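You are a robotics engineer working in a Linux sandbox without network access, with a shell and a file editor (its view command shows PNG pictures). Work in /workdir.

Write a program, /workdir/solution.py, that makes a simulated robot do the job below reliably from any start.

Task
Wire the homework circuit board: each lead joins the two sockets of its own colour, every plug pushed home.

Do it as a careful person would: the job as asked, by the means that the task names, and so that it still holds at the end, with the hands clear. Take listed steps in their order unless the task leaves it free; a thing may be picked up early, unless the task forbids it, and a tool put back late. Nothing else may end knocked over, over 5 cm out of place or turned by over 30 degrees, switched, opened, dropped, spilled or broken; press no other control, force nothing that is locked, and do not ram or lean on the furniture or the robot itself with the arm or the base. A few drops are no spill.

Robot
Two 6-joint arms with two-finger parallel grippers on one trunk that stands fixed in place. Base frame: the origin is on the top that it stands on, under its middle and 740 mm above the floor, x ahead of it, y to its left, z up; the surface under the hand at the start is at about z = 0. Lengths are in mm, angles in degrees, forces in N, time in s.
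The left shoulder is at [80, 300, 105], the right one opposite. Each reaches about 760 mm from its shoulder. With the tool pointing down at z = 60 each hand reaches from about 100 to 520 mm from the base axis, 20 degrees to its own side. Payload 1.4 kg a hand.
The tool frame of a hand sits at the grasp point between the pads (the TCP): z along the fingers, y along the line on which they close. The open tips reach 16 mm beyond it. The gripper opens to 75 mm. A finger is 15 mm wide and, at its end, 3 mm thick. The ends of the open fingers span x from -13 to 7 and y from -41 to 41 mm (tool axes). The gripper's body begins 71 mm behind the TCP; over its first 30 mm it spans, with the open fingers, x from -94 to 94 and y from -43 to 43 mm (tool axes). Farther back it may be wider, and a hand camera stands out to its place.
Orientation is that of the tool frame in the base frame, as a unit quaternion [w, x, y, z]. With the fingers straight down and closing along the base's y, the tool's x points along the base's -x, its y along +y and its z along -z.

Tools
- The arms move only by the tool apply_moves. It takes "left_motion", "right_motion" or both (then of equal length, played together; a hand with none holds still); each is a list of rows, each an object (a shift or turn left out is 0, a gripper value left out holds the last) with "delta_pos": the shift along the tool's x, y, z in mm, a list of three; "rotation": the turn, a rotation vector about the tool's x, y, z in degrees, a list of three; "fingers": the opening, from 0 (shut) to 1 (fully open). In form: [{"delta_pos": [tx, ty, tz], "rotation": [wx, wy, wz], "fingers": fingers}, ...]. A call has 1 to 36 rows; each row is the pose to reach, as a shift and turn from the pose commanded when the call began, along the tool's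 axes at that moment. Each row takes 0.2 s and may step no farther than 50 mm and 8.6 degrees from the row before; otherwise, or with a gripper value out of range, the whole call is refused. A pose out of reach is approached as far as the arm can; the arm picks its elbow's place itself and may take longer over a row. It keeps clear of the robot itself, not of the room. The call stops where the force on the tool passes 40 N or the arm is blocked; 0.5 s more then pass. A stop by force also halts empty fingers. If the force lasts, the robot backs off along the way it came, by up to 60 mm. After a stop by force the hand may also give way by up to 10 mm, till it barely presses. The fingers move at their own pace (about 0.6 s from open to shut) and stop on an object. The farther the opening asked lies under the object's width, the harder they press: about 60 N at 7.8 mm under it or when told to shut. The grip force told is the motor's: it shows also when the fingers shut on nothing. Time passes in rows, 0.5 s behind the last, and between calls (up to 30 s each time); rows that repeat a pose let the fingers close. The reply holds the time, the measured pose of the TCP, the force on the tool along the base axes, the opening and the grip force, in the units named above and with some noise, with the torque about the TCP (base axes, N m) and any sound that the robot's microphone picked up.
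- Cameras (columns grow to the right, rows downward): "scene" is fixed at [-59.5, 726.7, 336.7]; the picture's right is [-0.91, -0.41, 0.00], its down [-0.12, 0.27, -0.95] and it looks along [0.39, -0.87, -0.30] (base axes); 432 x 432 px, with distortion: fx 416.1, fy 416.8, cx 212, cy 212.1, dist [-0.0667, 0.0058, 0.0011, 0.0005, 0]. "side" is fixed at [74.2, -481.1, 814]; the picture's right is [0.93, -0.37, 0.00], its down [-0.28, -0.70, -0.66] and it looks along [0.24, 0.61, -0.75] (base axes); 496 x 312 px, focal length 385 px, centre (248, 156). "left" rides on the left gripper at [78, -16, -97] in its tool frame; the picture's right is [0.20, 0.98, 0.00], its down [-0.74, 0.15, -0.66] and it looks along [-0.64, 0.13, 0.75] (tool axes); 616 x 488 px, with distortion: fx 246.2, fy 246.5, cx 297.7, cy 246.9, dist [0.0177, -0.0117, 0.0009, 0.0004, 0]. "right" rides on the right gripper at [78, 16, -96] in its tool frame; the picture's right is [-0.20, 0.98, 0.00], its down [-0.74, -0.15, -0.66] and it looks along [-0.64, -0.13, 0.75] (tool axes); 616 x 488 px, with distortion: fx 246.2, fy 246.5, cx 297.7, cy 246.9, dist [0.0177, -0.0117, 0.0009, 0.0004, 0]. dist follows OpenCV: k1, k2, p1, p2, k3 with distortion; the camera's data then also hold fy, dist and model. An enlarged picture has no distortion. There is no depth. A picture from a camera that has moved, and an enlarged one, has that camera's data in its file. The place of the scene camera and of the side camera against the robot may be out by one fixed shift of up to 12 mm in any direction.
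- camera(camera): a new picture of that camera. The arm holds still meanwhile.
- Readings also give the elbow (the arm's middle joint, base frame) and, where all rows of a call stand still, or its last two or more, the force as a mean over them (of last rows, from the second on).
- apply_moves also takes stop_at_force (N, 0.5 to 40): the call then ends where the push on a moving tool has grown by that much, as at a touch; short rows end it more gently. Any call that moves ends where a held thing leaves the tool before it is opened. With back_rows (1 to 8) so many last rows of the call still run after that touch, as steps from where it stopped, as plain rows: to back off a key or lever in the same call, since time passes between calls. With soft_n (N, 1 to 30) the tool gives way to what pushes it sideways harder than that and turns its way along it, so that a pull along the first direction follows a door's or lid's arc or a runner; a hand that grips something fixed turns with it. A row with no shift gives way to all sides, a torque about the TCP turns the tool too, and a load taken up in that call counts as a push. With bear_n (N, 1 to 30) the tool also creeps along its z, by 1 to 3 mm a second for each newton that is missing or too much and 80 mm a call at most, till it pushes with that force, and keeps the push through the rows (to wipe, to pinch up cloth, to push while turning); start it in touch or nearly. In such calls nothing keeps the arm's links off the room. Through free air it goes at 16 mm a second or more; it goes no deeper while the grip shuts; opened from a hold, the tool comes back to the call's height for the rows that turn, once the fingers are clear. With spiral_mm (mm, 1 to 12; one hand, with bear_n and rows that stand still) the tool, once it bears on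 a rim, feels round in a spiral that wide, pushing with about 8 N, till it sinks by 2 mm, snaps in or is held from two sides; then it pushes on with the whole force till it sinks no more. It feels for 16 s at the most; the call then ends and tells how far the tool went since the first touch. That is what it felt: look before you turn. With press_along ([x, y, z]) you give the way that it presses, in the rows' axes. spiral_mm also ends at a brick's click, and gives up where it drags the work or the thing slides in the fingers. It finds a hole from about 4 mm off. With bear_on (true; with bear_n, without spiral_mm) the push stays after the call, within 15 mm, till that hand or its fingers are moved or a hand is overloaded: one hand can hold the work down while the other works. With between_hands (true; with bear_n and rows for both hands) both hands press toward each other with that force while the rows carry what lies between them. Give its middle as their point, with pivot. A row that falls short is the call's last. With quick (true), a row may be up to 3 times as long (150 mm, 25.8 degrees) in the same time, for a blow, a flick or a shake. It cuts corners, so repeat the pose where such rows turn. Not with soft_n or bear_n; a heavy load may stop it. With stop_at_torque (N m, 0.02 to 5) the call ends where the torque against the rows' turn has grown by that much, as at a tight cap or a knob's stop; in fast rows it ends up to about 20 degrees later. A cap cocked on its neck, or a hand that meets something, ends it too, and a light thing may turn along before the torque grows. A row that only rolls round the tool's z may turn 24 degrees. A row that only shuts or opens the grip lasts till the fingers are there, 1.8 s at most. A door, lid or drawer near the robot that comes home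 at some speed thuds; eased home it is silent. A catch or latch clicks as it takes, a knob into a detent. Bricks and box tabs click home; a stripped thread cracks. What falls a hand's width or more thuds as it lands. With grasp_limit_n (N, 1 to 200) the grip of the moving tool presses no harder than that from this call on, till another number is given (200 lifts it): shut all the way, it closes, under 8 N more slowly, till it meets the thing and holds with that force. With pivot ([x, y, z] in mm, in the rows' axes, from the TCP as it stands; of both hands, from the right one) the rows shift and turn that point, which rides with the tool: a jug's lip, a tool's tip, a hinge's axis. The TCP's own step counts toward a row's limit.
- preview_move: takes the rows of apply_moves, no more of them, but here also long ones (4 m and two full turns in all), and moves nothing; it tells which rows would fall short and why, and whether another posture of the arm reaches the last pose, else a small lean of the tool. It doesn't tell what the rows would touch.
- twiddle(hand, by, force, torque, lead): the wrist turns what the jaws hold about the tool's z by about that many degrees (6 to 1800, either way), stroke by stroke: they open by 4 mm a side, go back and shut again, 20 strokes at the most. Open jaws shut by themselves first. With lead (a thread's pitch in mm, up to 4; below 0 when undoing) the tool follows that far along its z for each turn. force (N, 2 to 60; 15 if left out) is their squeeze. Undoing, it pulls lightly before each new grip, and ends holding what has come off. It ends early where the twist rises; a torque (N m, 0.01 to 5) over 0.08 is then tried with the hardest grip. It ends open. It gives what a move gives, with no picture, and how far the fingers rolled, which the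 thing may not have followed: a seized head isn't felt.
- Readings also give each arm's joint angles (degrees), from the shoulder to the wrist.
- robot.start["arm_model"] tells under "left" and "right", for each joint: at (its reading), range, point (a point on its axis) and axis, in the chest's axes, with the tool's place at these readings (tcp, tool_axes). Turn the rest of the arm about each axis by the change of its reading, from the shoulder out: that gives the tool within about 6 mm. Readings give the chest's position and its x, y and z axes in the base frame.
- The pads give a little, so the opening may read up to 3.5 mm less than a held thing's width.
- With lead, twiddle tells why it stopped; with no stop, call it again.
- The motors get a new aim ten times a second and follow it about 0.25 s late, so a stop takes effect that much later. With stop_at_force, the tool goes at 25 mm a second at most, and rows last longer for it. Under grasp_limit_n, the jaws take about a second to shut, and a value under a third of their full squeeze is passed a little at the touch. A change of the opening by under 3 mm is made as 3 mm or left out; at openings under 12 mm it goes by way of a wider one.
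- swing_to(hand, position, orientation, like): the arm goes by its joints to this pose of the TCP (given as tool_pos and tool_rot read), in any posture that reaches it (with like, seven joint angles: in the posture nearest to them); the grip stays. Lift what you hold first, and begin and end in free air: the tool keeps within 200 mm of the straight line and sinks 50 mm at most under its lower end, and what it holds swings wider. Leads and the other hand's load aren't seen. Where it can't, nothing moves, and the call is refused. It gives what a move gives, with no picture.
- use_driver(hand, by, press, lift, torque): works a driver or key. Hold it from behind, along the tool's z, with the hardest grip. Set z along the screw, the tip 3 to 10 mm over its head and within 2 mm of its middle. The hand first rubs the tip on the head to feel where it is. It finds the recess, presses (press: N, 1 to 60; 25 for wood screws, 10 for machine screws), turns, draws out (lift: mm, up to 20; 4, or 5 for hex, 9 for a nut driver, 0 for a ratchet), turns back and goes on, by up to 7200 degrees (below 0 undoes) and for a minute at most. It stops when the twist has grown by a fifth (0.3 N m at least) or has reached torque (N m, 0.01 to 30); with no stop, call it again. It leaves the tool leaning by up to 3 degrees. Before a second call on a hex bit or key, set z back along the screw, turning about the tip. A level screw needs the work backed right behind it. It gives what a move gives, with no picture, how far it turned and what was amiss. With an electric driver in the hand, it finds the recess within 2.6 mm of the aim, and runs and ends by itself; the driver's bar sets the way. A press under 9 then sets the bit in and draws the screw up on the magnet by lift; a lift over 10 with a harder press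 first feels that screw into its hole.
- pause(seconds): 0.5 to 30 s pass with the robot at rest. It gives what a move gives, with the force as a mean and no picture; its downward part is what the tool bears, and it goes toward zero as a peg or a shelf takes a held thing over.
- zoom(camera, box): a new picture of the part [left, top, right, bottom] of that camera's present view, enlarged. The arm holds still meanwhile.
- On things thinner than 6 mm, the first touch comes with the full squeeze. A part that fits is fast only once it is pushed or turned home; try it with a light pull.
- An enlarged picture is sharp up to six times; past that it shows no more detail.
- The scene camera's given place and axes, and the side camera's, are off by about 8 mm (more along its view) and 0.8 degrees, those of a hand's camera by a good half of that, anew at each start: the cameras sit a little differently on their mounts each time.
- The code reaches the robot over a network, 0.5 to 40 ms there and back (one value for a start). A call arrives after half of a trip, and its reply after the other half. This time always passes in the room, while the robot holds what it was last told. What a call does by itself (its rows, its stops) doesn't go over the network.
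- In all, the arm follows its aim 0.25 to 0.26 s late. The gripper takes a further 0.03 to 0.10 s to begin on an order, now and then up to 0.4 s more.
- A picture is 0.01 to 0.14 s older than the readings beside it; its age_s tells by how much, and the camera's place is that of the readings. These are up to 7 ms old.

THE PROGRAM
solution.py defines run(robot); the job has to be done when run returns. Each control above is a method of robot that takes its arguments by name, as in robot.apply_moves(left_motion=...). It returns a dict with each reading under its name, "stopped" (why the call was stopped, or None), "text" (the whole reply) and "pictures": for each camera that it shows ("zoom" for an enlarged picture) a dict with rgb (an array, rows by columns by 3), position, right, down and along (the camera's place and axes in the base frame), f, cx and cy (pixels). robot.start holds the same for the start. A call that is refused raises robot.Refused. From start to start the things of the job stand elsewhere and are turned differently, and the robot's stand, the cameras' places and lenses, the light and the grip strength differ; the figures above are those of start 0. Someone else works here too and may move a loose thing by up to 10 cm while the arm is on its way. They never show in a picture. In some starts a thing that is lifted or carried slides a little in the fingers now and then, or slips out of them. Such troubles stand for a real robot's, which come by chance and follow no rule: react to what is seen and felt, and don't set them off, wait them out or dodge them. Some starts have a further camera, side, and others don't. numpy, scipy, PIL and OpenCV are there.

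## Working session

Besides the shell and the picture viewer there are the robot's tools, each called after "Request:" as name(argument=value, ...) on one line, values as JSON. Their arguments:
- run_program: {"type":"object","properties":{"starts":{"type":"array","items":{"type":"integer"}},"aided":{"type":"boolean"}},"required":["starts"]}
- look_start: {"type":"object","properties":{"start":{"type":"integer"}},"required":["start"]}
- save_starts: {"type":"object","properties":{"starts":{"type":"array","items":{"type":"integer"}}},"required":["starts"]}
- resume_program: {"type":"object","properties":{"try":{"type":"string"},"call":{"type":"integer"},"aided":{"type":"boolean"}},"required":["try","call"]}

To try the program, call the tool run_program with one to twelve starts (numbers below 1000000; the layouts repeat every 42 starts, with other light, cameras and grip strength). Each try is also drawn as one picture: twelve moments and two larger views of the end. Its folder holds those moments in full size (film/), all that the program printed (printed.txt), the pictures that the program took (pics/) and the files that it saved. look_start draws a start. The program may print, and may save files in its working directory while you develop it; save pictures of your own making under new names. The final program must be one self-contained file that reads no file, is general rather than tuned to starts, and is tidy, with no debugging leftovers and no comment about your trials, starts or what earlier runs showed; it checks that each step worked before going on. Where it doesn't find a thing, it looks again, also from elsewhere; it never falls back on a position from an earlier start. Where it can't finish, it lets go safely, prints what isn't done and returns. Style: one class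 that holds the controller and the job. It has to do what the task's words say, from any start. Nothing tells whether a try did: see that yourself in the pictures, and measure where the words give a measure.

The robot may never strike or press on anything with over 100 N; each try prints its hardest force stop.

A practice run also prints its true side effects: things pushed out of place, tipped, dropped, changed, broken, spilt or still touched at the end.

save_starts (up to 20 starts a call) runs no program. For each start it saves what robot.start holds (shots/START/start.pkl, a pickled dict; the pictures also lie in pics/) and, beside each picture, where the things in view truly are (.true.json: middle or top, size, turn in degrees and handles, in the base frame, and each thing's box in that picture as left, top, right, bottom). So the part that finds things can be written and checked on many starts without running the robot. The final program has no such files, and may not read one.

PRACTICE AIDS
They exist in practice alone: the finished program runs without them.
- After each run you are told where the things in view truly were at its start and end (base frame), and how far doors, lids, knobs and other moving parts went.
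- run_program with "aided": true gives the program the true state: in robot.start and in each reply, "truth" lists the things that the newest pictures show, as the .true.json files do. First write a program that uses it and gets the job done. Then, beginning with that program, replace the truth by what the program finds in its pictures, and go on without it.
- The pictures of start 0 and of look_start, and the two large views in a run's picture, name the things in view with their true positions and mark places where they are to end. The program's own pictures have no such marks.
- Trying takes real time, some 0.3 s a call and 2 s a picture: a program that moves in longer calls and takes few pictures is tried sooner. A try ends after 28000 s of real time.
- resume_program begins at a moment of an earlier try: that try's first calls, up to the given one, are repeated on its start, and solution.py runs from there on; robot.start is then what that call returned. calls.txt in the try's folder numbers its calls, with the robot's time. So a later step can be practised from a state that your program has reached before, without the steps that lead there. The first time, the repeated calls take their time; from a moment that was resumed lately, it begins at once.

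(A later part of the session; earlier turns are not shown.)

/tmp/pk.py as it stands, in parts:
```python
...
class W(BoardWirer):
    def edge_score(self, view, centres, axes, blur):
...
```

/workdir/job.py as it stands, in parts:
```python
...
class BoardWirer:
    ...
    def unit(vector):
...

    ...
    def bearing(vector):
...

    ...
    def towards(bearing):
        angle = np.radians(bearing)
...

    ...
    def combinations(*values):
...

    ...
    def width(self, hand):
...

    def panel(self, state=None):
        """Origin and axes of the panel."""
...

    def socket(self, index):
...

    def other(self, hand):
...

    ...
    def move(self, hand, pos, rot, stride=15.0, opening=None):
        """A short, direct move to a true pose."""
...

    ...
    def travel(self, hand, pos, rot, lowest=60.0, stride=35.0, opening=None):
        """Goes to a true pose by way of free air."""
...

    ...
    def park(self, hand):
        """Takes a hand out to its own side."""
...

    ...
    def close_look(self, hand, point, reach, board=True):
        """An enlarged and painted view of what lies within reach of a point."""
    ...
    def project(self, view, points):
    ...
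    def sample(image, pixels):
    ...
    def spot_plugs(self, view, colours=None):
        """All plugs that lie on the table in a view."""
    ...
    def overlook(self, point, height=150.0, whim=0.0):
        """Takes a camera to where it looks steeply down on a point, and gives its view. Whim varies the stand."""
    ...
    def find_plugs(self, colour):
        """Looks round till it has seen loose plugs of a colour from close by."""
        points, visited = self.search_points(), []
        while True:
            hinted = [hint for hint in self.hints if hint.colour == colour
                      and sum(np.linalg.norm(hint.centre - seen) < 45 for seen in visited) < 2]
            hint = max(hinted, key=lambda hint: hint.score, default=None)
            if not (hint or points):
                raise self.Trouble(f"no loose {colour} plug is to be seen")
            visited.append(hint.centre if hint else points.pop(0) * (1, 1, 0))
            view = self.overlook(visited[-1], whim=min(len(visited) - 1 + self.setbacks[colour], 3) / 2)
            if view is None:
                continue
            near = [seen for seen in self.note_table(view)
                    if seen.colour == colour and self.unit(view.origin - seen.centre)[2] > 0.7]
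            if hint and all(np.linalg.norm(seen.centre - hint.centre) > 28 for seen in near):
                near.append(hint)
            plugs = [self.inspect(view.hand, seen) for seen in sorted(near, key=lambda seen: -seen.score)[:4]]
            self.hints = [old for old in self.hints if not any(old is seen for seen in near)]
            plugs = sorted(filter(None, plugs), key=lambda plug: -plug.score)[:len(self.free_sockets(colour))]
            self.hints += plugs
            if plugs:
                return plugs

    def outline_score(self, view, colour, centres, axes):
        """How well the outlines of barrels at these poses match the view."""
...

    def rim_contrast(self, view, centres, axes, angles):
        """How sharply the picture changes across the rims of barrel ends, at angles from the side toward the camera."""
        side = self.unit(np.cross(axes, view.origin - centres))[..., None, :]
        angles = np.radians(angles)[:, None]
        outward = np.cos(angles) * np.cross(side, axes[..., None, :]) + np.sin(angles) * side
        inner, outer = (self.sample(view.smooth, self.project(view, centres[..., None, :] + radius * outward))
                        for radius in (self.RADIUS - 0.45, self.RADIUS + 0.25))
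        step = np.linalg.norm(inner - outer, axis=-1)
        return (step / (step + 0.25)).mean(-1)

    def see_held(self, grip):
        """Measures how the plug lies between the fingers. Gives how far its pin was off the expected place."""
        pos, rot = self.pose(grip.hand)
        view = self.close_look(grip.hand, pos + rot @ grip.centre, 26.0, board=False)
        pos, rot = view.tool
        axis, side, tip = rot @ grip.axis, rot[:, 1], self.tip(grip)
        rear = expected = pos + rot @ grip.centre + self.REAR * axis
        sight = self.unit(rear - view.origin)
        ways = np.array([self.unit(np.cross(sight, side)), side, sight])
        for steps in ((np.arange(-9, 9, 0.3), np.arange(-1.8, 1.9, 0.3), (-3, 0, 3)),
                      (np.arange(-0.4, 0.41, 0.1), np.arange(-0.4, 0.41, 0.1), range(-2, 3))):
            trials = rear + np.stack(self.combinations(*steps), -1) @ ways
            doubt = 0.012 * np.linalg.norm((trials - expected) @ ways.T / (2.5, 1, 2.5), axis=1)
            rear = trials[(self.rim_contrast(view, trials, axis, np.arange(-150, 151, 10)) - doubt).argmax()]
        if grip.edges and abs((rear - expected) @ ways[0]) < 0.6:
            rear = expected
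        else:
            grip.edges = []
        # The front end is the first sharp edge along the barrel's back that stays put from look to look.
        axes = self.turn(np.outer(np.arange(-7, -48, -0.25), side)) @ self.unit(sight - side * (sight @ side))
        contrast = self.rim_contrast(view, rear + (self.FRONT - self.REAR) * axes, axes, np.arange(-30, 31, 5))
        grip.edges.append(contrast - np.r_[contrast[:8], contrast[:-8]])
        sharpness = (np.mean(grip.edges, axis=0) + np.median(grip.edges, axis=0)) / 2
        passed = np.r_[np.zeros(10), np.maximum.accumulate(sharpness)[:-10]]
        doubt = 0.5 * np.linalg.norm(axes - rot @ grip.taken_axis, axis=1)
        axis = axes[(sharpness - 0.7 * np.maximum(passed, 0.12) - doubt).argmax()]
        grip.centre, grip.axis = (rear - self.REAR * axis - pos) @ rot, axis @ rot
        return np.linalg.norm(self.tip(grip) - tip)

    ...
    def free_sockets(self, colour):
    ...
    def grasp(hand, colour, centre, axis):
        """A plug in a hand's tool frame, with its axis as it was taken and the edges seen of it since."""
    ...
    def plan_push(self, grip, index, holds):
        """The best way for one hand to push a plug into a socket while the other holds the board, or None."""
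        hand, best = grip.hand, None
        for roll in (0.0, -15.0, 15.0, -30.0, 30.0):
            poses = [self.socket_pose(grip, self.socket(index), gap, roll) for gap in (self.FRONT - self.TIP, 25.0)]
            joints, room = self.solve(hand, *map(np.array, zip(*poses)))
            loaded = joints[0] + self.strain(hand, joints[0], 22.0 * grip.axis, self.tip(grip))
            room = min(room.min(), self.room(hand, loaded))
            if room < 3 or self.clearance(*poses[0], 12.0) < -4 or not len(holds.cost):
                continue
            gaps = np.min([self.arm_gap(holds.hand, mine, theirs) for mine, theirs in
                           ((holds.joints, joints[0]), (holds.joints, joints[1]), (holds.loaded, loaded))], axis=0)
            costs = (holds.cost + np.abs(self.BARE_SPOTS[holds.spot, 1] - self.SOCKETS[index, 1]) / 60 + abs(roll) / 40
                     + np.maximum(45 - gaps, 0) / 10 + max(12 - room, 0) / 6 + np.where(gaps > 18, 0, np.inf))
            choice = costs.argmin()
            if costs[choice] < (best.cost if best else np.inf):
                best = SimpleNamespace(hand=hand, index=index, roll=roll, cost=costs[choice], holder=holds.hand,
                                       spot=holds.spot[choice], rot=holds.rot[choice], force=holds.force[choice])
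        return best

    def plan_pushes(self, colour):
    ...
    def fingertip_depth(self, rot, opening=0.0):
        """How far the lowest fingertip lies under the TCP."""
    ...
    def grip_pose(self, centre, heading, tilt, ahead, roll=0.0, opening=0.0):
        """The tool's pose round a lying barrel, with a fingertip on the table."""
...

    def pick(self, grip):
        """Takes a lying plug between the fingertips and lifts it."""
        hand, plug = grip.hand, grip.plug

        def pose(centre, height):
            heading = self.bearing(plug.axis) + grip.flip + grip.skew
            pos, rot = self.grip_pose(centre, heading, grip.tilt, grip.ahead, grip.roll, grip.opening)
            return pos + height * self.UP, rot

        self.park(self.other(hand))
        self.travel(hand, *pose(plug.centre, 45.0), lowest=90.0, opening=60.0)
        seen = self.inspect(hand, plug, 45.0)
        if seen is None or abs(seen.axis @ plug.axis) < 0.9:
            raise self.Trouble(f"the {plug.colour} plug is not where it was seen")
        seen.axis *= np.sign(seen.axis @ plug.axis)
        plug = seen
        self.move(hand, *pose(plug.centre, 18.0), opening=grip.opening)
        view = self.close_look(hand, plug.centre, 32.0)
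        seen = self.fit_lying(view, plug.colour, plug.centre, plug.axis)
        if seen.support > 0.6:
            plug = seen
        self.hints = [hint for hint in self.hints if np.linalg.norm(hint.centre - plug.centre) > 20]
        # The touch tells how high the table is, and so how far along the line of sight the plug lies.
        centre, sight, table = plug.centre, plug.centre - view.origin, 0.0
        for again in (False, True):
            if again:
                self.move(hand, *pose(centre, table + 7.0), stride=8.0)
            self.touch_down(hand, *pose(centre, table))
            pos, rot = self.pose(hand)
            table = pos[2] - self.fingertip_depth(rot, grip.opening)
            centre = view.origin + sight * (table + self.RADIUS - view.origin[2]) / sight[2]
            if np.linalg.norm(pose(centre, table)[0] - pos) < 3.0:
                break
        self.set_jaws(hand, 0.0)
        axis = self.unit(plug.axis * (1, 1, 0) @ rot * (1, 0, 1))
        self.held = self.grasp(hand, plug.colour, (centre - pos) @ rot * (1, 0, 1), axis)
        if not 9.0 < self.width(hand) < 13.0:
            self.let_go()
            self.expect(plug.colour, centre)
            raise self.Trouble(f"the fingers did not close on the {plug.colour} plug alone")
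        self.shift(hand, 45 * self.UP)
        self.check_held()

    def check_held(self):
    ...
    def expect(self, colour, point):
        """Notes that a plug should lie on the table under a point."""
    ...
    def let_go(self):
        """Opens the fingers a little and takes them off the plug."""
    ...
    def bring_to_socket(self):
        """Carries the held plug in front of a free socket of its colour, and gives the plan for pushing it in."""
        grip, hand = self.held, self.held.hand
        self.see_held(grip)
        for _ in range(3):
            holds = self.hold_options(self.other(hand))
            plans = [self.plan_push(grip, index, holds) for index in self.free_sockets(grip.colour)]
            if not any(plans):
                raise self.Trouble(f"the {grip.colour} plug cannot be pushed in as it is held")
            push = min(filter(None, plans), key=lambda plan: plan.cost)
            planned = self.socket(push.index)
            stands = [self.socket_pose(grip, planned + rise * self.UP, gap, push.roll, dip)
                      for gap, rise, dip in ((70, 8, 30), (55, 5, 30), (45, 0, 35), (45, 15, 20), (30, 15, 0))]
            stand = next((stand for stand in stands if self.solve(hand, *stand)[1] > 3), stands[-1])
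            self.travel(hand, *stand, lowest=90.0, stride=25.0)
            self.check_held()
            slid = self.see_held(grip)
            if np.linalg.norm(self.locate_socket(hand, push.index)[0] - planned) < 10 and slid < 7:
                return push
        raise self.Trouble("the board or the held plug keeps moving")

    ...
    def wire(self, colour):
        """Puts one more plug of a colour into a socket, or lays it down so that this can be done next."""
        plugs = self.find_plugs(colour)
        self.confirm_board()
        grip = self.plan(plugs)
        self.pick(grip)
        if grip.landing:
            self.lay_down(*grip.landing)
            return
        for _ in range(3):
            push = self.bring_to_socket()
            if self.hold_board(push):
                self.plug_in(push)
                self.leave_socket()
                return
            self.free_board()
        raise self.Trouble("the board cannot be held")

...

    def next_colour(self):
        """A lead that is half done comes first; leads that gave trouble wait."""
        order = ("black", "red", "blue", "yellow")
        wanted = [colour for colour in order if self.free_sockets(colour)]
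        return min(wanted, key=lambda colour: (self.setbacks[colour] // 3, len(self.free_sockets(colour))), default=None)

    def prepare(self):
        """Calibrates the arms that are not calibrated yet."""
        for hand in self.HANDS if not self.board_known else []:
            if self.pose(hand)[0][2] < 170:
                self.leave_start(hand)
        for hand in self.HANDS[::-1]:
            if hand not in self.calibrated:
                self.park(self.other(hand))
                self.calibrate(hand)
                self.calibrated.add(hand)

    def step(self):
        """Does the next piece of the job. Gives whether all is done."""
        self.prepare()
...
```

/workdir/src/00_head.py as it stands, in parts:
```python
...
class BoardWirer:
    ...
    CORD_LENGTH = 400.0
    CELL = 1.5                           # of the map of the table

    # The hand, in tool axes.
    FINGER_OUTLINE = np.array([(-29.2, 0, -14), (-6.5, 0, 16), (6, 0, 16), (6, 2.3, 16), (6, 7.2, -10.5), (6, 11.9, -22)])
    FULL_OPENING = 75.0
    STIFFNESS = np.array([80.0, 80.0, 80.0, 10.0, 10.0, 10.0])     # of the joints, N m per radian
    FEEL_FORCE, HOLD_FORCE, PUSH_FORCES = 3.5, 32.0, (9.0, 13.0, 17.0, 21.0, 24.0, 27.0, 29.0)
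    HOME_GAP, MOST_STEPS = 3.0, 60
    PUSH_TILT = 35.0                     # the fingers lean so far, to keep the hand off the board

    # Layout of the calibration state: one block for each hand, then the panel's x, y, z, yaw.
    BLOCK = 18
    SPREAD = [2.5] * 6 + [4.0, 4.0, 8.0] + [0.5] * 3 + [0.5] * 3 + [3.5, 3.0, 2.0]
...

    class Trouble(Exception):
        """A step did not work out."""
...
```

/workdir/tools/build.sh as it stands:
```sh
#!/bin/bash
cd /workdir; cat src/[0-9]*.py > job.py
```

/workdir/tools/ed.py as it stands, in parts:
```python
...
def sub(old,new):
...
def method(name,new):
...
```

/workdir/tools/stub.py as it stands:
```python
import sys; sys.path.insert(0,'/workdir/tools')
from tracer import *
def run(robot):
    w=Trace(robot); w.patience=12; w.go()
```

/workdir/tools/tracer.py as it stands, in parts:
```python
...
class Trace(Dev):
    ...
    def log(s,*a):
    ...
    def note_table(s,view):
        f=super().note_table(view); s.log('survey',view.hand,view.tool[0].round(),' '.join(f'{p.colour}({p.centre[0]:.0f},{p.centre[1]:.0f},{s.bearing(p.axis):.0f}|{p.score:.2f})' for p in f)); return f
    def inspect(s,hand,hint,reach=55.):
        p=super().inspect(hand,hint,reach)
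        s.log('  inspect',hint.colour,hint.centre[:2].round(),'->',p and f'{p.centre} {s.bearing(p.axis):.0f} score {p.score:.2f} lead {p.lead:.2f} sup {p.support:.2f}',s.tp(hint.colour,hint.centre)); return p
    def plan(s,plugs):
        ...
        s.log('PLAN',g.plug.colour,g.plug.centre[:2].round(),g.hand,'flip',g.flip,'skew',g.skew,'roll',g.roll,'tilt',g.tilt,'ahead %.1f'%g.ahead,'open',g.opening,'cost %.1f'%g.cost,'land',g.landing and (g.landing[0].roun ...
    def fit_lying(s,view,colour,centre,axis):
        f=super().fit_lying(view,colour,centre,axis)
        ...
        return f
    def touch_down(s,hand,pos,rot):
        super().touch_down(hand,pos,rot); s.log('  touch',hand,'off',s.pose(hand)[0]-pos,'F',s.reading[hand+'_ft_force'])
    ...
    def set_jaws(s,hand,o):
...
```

```bash
cd /workdir && cp -r src /tmp/src_before_ctx && python3 - <<'E'
import sys; sys.path.insert(0,'tools')
from ed import *
sub("HOME_GAP, MOST_STEPS = 3.0, 60","HOME_GAP, MOST_STEPS = 1.5, 60")

sub('''    def see_held(self, grip):
''','''    def edge_score(self, view, centres, axes, blur):
        """How sharply the picture changes across the sides and the end rims of barrels at these poses."""
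        side = self.unit(np.cross(axes, view.origin - centres))[..., None, :]
        axes, centres = axes[..., None, :], centres[..., None, :]
        along = np.linspace(-12, 12, 13)[:, None]
        cores, outward = [centres + along * axes] * 2, [side + 0 * along, -side + 0 * along]
        for end in (self.FRONT, self.REAR):
            facing = end * ((view.origin - centres - end * axes) * axes).sum(-1, keepdims=True) > 0
            angles = np.radians(np.linspace(-1, 1, 13))[:, None] * np.where(facing, 130, 70)
            cores.append(centres + end * axes + 0 * angles)
            outward.append(np.cos(angles) * np.cross(side, axes) + np.sin(angles) * side)
        return self.contrast(view, np.concatenate(cores, -2), np.concatenate(outward, -2), blur)

    def retrace(self, view, plug, reach):
        """Finds a lying plug again near where it was seen, by its edges, which show in the hand's shadow too."""
        centre, heading = np.r_[plug.centre[:2], self.RADIUS], self.bearing(plug.axis)
        sight = (centre - view.origin) / (centre - view.origin)[2]
        for span, rises, swing, blur in ((np.arange(-reach, reach + 1), 0, 5, 0.8),
                                         (np.linspace(-1, 1, 9), np.arange(-4, 11), 2, 0.4),
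                                         (np.linspace(-0.3, 0.3, 7), np.linspace(-1, 1, 9), 1, 0.25)):
            x, y, rise, yaw = self.combinations(span, span, rises, (-swing, 0, swing))
            centres, axes = centre + np.stack([x, y, 0 * x], -1) + np.outer(rise, sight), self.towards(heading + yaw)
            scores = self.edge_score(view, centres, axes, blur)
            if blur > 0.5:
                scores += 0.5 * self.outline_score(view, plug.colour, centres, axes)
            centre, heading = centres[scores.argmax()], heading + yaw[scores.argmax()]
        if scores.max() < 0.4:
            raise self.Trouble(f"the {plug.colour} plug is not where it was seen")
        return SimpleNamespace(colour=plug.colour, centre=centre, axis=self.towards(heading))

    def see_held(self, grip):
''')

method('rim_contrast','''
    def contrast(self, view, cores, outward, blur):
        """How sharply the picture changes across a barrel's skin, outward from these points on its axis."""
        inner, outer = (self.sample(view.smooth, self.project(view, cores + (self.RADIUS - 0.1 + shift) * outward))
                        for shift in (-blur, blur))
        step = np.linalg.norm(inner - outer, axis=-1)
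        return (step / (step + 0.25)).mean(-1)

    def rim_contrast(self, view, centres, axes, angles):
        """The contrast across the rims of barrel ends, at angles from the side toward the camera."""
        side = self.unit(np.cross(axes, view.origin - centres))[..., None, :]
        angles = np.radians(angles)[:, None]
        outward = np.cos(angles) * np.cross(side, axes[..., None, :]) + np.sin(angles) * side
        return self.contrast(view, centres[..., None, :], outward, 0.35)
''')

method('inspect','''
    def inspect(self, view, hint):
        """The plug that a close look shows near a hint, or None."""
        plugs = [plug for plug in self.spot_plugs(view, [hint.colour])
                 if plug.score > 0.65 and np.linalg.norm(plug.centre - hint.centre) < 28]
        plug = min(plugs, key=lambda plug: np.linalg.norm(plug.centre - hint.centre), default=None)
        if plug:
            plug.view = view
        return plug

    def at_foot(self, plug):
        """Whether a loose plug lies so near the panel that one in a socket could hang over it."""
        origin, axes = self.panel()
        return bool((np.abs((plug.centre - origin) @ axes)[:2] < (75, 190)).all())

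    def survey_foot(self):
        """Looks for plugs all along the foot of the panel."""
        for along in (-120, 0, 120):
            origin, axes = self.panel()
            view = self.overlook(origin + axes @ (-45, along, 0))
            if view:
                self.note_table(view)
''')
sub('''            plugs = [self.inspect(view.hand, seen) for seen in sorted(near, key=lambda seen: -seen.score)[:4]]
''','''            plugs = [self.inspect(self.close_look(view.hand, seen.centre, 55.0), seen)
                     for seen in sorted(near, key=lambda seen: -seen.score)[:4]]
''')
sub('''            hint = max(hinted, key=lambda hint: hint.score, default=None)
''','''            hint = max(hinted, key=lambda hint: hint.score + 3 * self.urgent(hint), default=None)
''')
sub('''    def at_foot(self, plug):
        """Whether a loose plug lies so near the panel that one in a socket could hang over it."""
        origin, axes = self.panel()
        return bool((np.abs((plug.centre - origin) @ axes)[:2] < (75, 190)).all())
''','''    def urgent(self, plug):
        """Whether a loose plug should go first, as it lies where one in a socket could come to hang over it."""
        origin, axes = self.panel()
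        return self.setbacks[plug.colour] < 2 and bool((np.abs((plug.centre - origin) @ axes)[:2] < (70, 190)).all())
''')

method('pick','''
    def pick(self, grip):
        """Takes a lying plug between the fingertips and lifts it."""
        hand, plug = grip.hand, grip.plug

        def pose(centre, height):
            heading = self.bearing(plug.axis) + grip.flip + grip.skew
            pos, rot = self.grip_pose(centre, heading, grip.tilt, grip.ahead, grip.roll, grip.opening)
            return pos + height * self.UP, rot

        self.park(self.other(hand))
        self.travel(hand, *pose(plug.centre, 45.0), lowest=90.0, opening=60.0)
        view = self.close_look(hand, plug.centre, 45.0)
        seen = self.inspect(view, plug) or self.retrace(view, plug, 18)
        if abs(seen.axis @ plug.axis) < 0.9:
            raise self.Trouble(f"the {plug.colour} plug does not lie as it was seen")
        seen.axis *= np.sign(seen.axis @ plug.axis)
        plug = seen
        self.move(hand, *pose(plug.centre, 18.0), opening=grip.opening)
        view = self.close_look(hand, plug.centre, 32.0)
        plug = self.retrace(view, plug, 7)
        self.hints = [hint for hint in self.hints if np.linalg.norm(hint.centre - plug.centre) > 20]
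        # The touch tells how high the table is, and so how far along the line of sight the plug lies.
        centre, sight, table = plug.centre, plug.centre - view.origin, plug.centre[2] - self.RADIUS
        for again in range(3):
            if again:
                self.move(hand, *pose(centre, table + 7.0), stride=8.0)
            self.touch_down(hand, *pose(centre, table))
            pos, rot = self.pose(hand)
            table = pos[2] - self.fingertip_depth(rot, grip.opening)
            centre = plug.centre + 0.7 * (table + self.RADIUS - plug.centre[2]) * sight / sight[2]
            if np.linalg.norm(pose(centre, table)[0] - pos) < 3.0:
                break
        self.set_jaws(hand, 0.0)
        axis = self.unit(plug.axis * (1, 1, 0) @ rot * (1, 0, 1))
        self.held = self.grasp(hand, plug.colour, (centre - pos) @ rot * (1, 0, 1), axis)
        if not 9.0 < self.width(hand) < 13.0:
            self.let_go()
            self.expect(plug.colour, centre)
            raise self.Trouble(f"the fingers did not close on the {plug.colour} plug alone")
        self.shift(hand, 45 * self.UP - 10 * self.urgent(plug) * self.panel()[1][:, 0])
        self.check_held()
''')

sub('''        hand, best = grip.hand, None
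        for roll in''','''        hand, best = grip.hand, None
        under = self.socket(index) - 25 * self.panel()[1][:, 0]
        overhang = sum(max(70 - np.linalg.norm((hint.centre - under)[:2]), 0) for hint in self.hints) / 10
        for roll in''')
sub('''                best = SimpleNamespace(hand=hand, index=index, roll=roll, cost=costs[choice], holder=holds.hand,
                                       spot=holds.spot[choice], rot=holds.rot[choice], force=holds.force[choice])
''','''                best = SimpleNamespace(hand=hand, index=index, roll=roll, cost=costs[choice], holder=holds.hand,
                                       spot=holds.spot[choice], rot=holds.rot[choice], force=holds.force[choice],
                                       overhang=overhang)
''')
sub('''            push = min(filter(None, plans), key=lambda plan: plan.cost)
            planned''','''            push = min(filter(None, plans), key=lambda plan: plan.cost + plan.overhang)
            planned''')
sub('''        grip = self.plan(plugs)
''','''        grip = self.plan(list(filter(self.urgent, plugs)) or plugs)
''')
method('next_colour','''
    def next_colour(self):
        """Plugs at the panel's foot come first, then a lead that is half done; leads that gave trouble wait."""
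        def rank(colour):
            urgent = any(hint.colour == colour and self.urgent(hint) for hint in self.hints)
            return self.setbacks[colour] // 3, not urgent, len(self.free_sockets(colour))

        return min(filter(self.free_sockets, ("black", "red", "blue", "yellow")), key=rank, default=None)
''')
sub('''                self.calibrated.add(hand)
''','''                self.calibrated.add(hand)
        if not (self.hints or self.seated):
            self.survey_foot()
''')
sub('''        """Calibrates the arms that are not calibrated yet."""''','''        """Calibrates the arms that are not calibrated yet, and takes a first look at the plugs."""''')
E
python3 - <<'E'
s=open('/workdir/tools/tracer.py').read()
s=s.replace('''    def inspect(s,hand,hint,reach=55.):
        p=super().inspect(hand,hint,reach)''','''    def inspect(s,view,hint):
        p=super().inspect(view,hint)''')
a=s.index('    def fit_lying'); b=s.index('    def touch_down')
s=s[:a]+'''    def edge_score(s,*a):
        e=super().edge_score(*a); s._e=e.max(); return e
    def retrace(s,view,plug,reach):
        f=super().retrace(view,plug,reach)
        s.log('  low look' if reach<10 else '  HOVER retrace',f.centre,'%.0f'%s.bearing(f.axis),'edge %.2f'%s._e)
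        return f
'''+s[b:]
open('/workdir/tools/tracer.py','w').write(s)
E
bash tools/build.sh && python3 -c "import job" && cat tools/dev.py | head -40; cat tools/summ.py; cp tools/stub.py solution.py
```

```text
"""dev helpers (not part of the final program)"""
import sys, time, pickle, traceback
import numpy as np
sys.path.insert(0,'/workdir'); sys.path.insert(0,'/workdir/tools')
np.set_printoptions(precision=1,suppress=True,linewidth=170)
from job import BoardWirer
class Dev(BoardWirer):
    def __init__(s,robot):
        s.truth={}; s.views=[]; s.ncall=0
        outer=s
        class Wrap:
            start=robot.start; Refused=robot.Refused
            def __getattr__(w,name):
                f=getattr(robot,name)
                def g(**k):
                    outer.ncall+=1
                    r=f(**k); outer.note(r); return r
                return g
        s.note(robot.start)
        super().__init__(Wrap())
    def note(s,r):
        if 'truth' in r and r['truth']:
            t=r['truth']; t=t['things'] if isinstance(t,dict) else t
            s.last_truth=t
            for th in t:
                if 'circuit board' in th['name']: s.truth['board']=th
    def true_panel(s):
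        b=s.truth.get('board')
        if b is None: return None
        yaw=b['yaw']+90; return np.r_[b['centre'][:2],44.]+s.turn([0,0,yaw])@[-50,0,0],yaw
    def true_plugs(s):
        out=[]
        for th in getattr(s,'last_truth',[]):
            if 'banana' in th['name']:
                d=s.towards(np.array(th['yaw']+90.)); out.append((th['name'].split()[0],np.array(th['centre'])-4*d,d,th['tilt']))
        return out
    def report(s,tag=''):
        tp=s.true_panel(); sd=np.sqrt(np.diag(s.cov))
        print(f'[{s.ncall}] {tag} panel',s.state[-4:],'sd',sd[-4:],'true',tp)
        for i,h in enumerate(s.HANDS):
"""short summary of traced runs"""
import sys,re,glob
for pat in sys.argv[1:]:
  for d in sorted(glob.glob(f'/workdir/runs/{pat}*')):
    try: L=open(d+'/trace.txt').read().splitlines()
    except Exception: continue
    push=[re.search(r'pushed (\w+) snap (\w+) at (\d+)',l) for l in L]; push=[m[3]+('' if m[2]=='True' else '?' if m[1]=='True' else '!') for m in push if m]
    chk=[re.search(r'CHECK (\d) gap (\S+)',l) for l in L]; chk=[f'{m[1]}:{m[2]}' for m in chk if m]
    print(d.split('/')[-1],L[-1].split(']')[0]+']','plans',sum('PLAN' in l for l in L),'feels',sum('tip feel' in l for l in L),'N',' '.join(push),'|',' '.join(chk))
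    for l in L:
        if 'TROUBLE' in l or 'FAILED' in l or 'Error' in l or ('reply' in l and "{'heard': 'snap'}" not in l): print('     ',l[:190])
```

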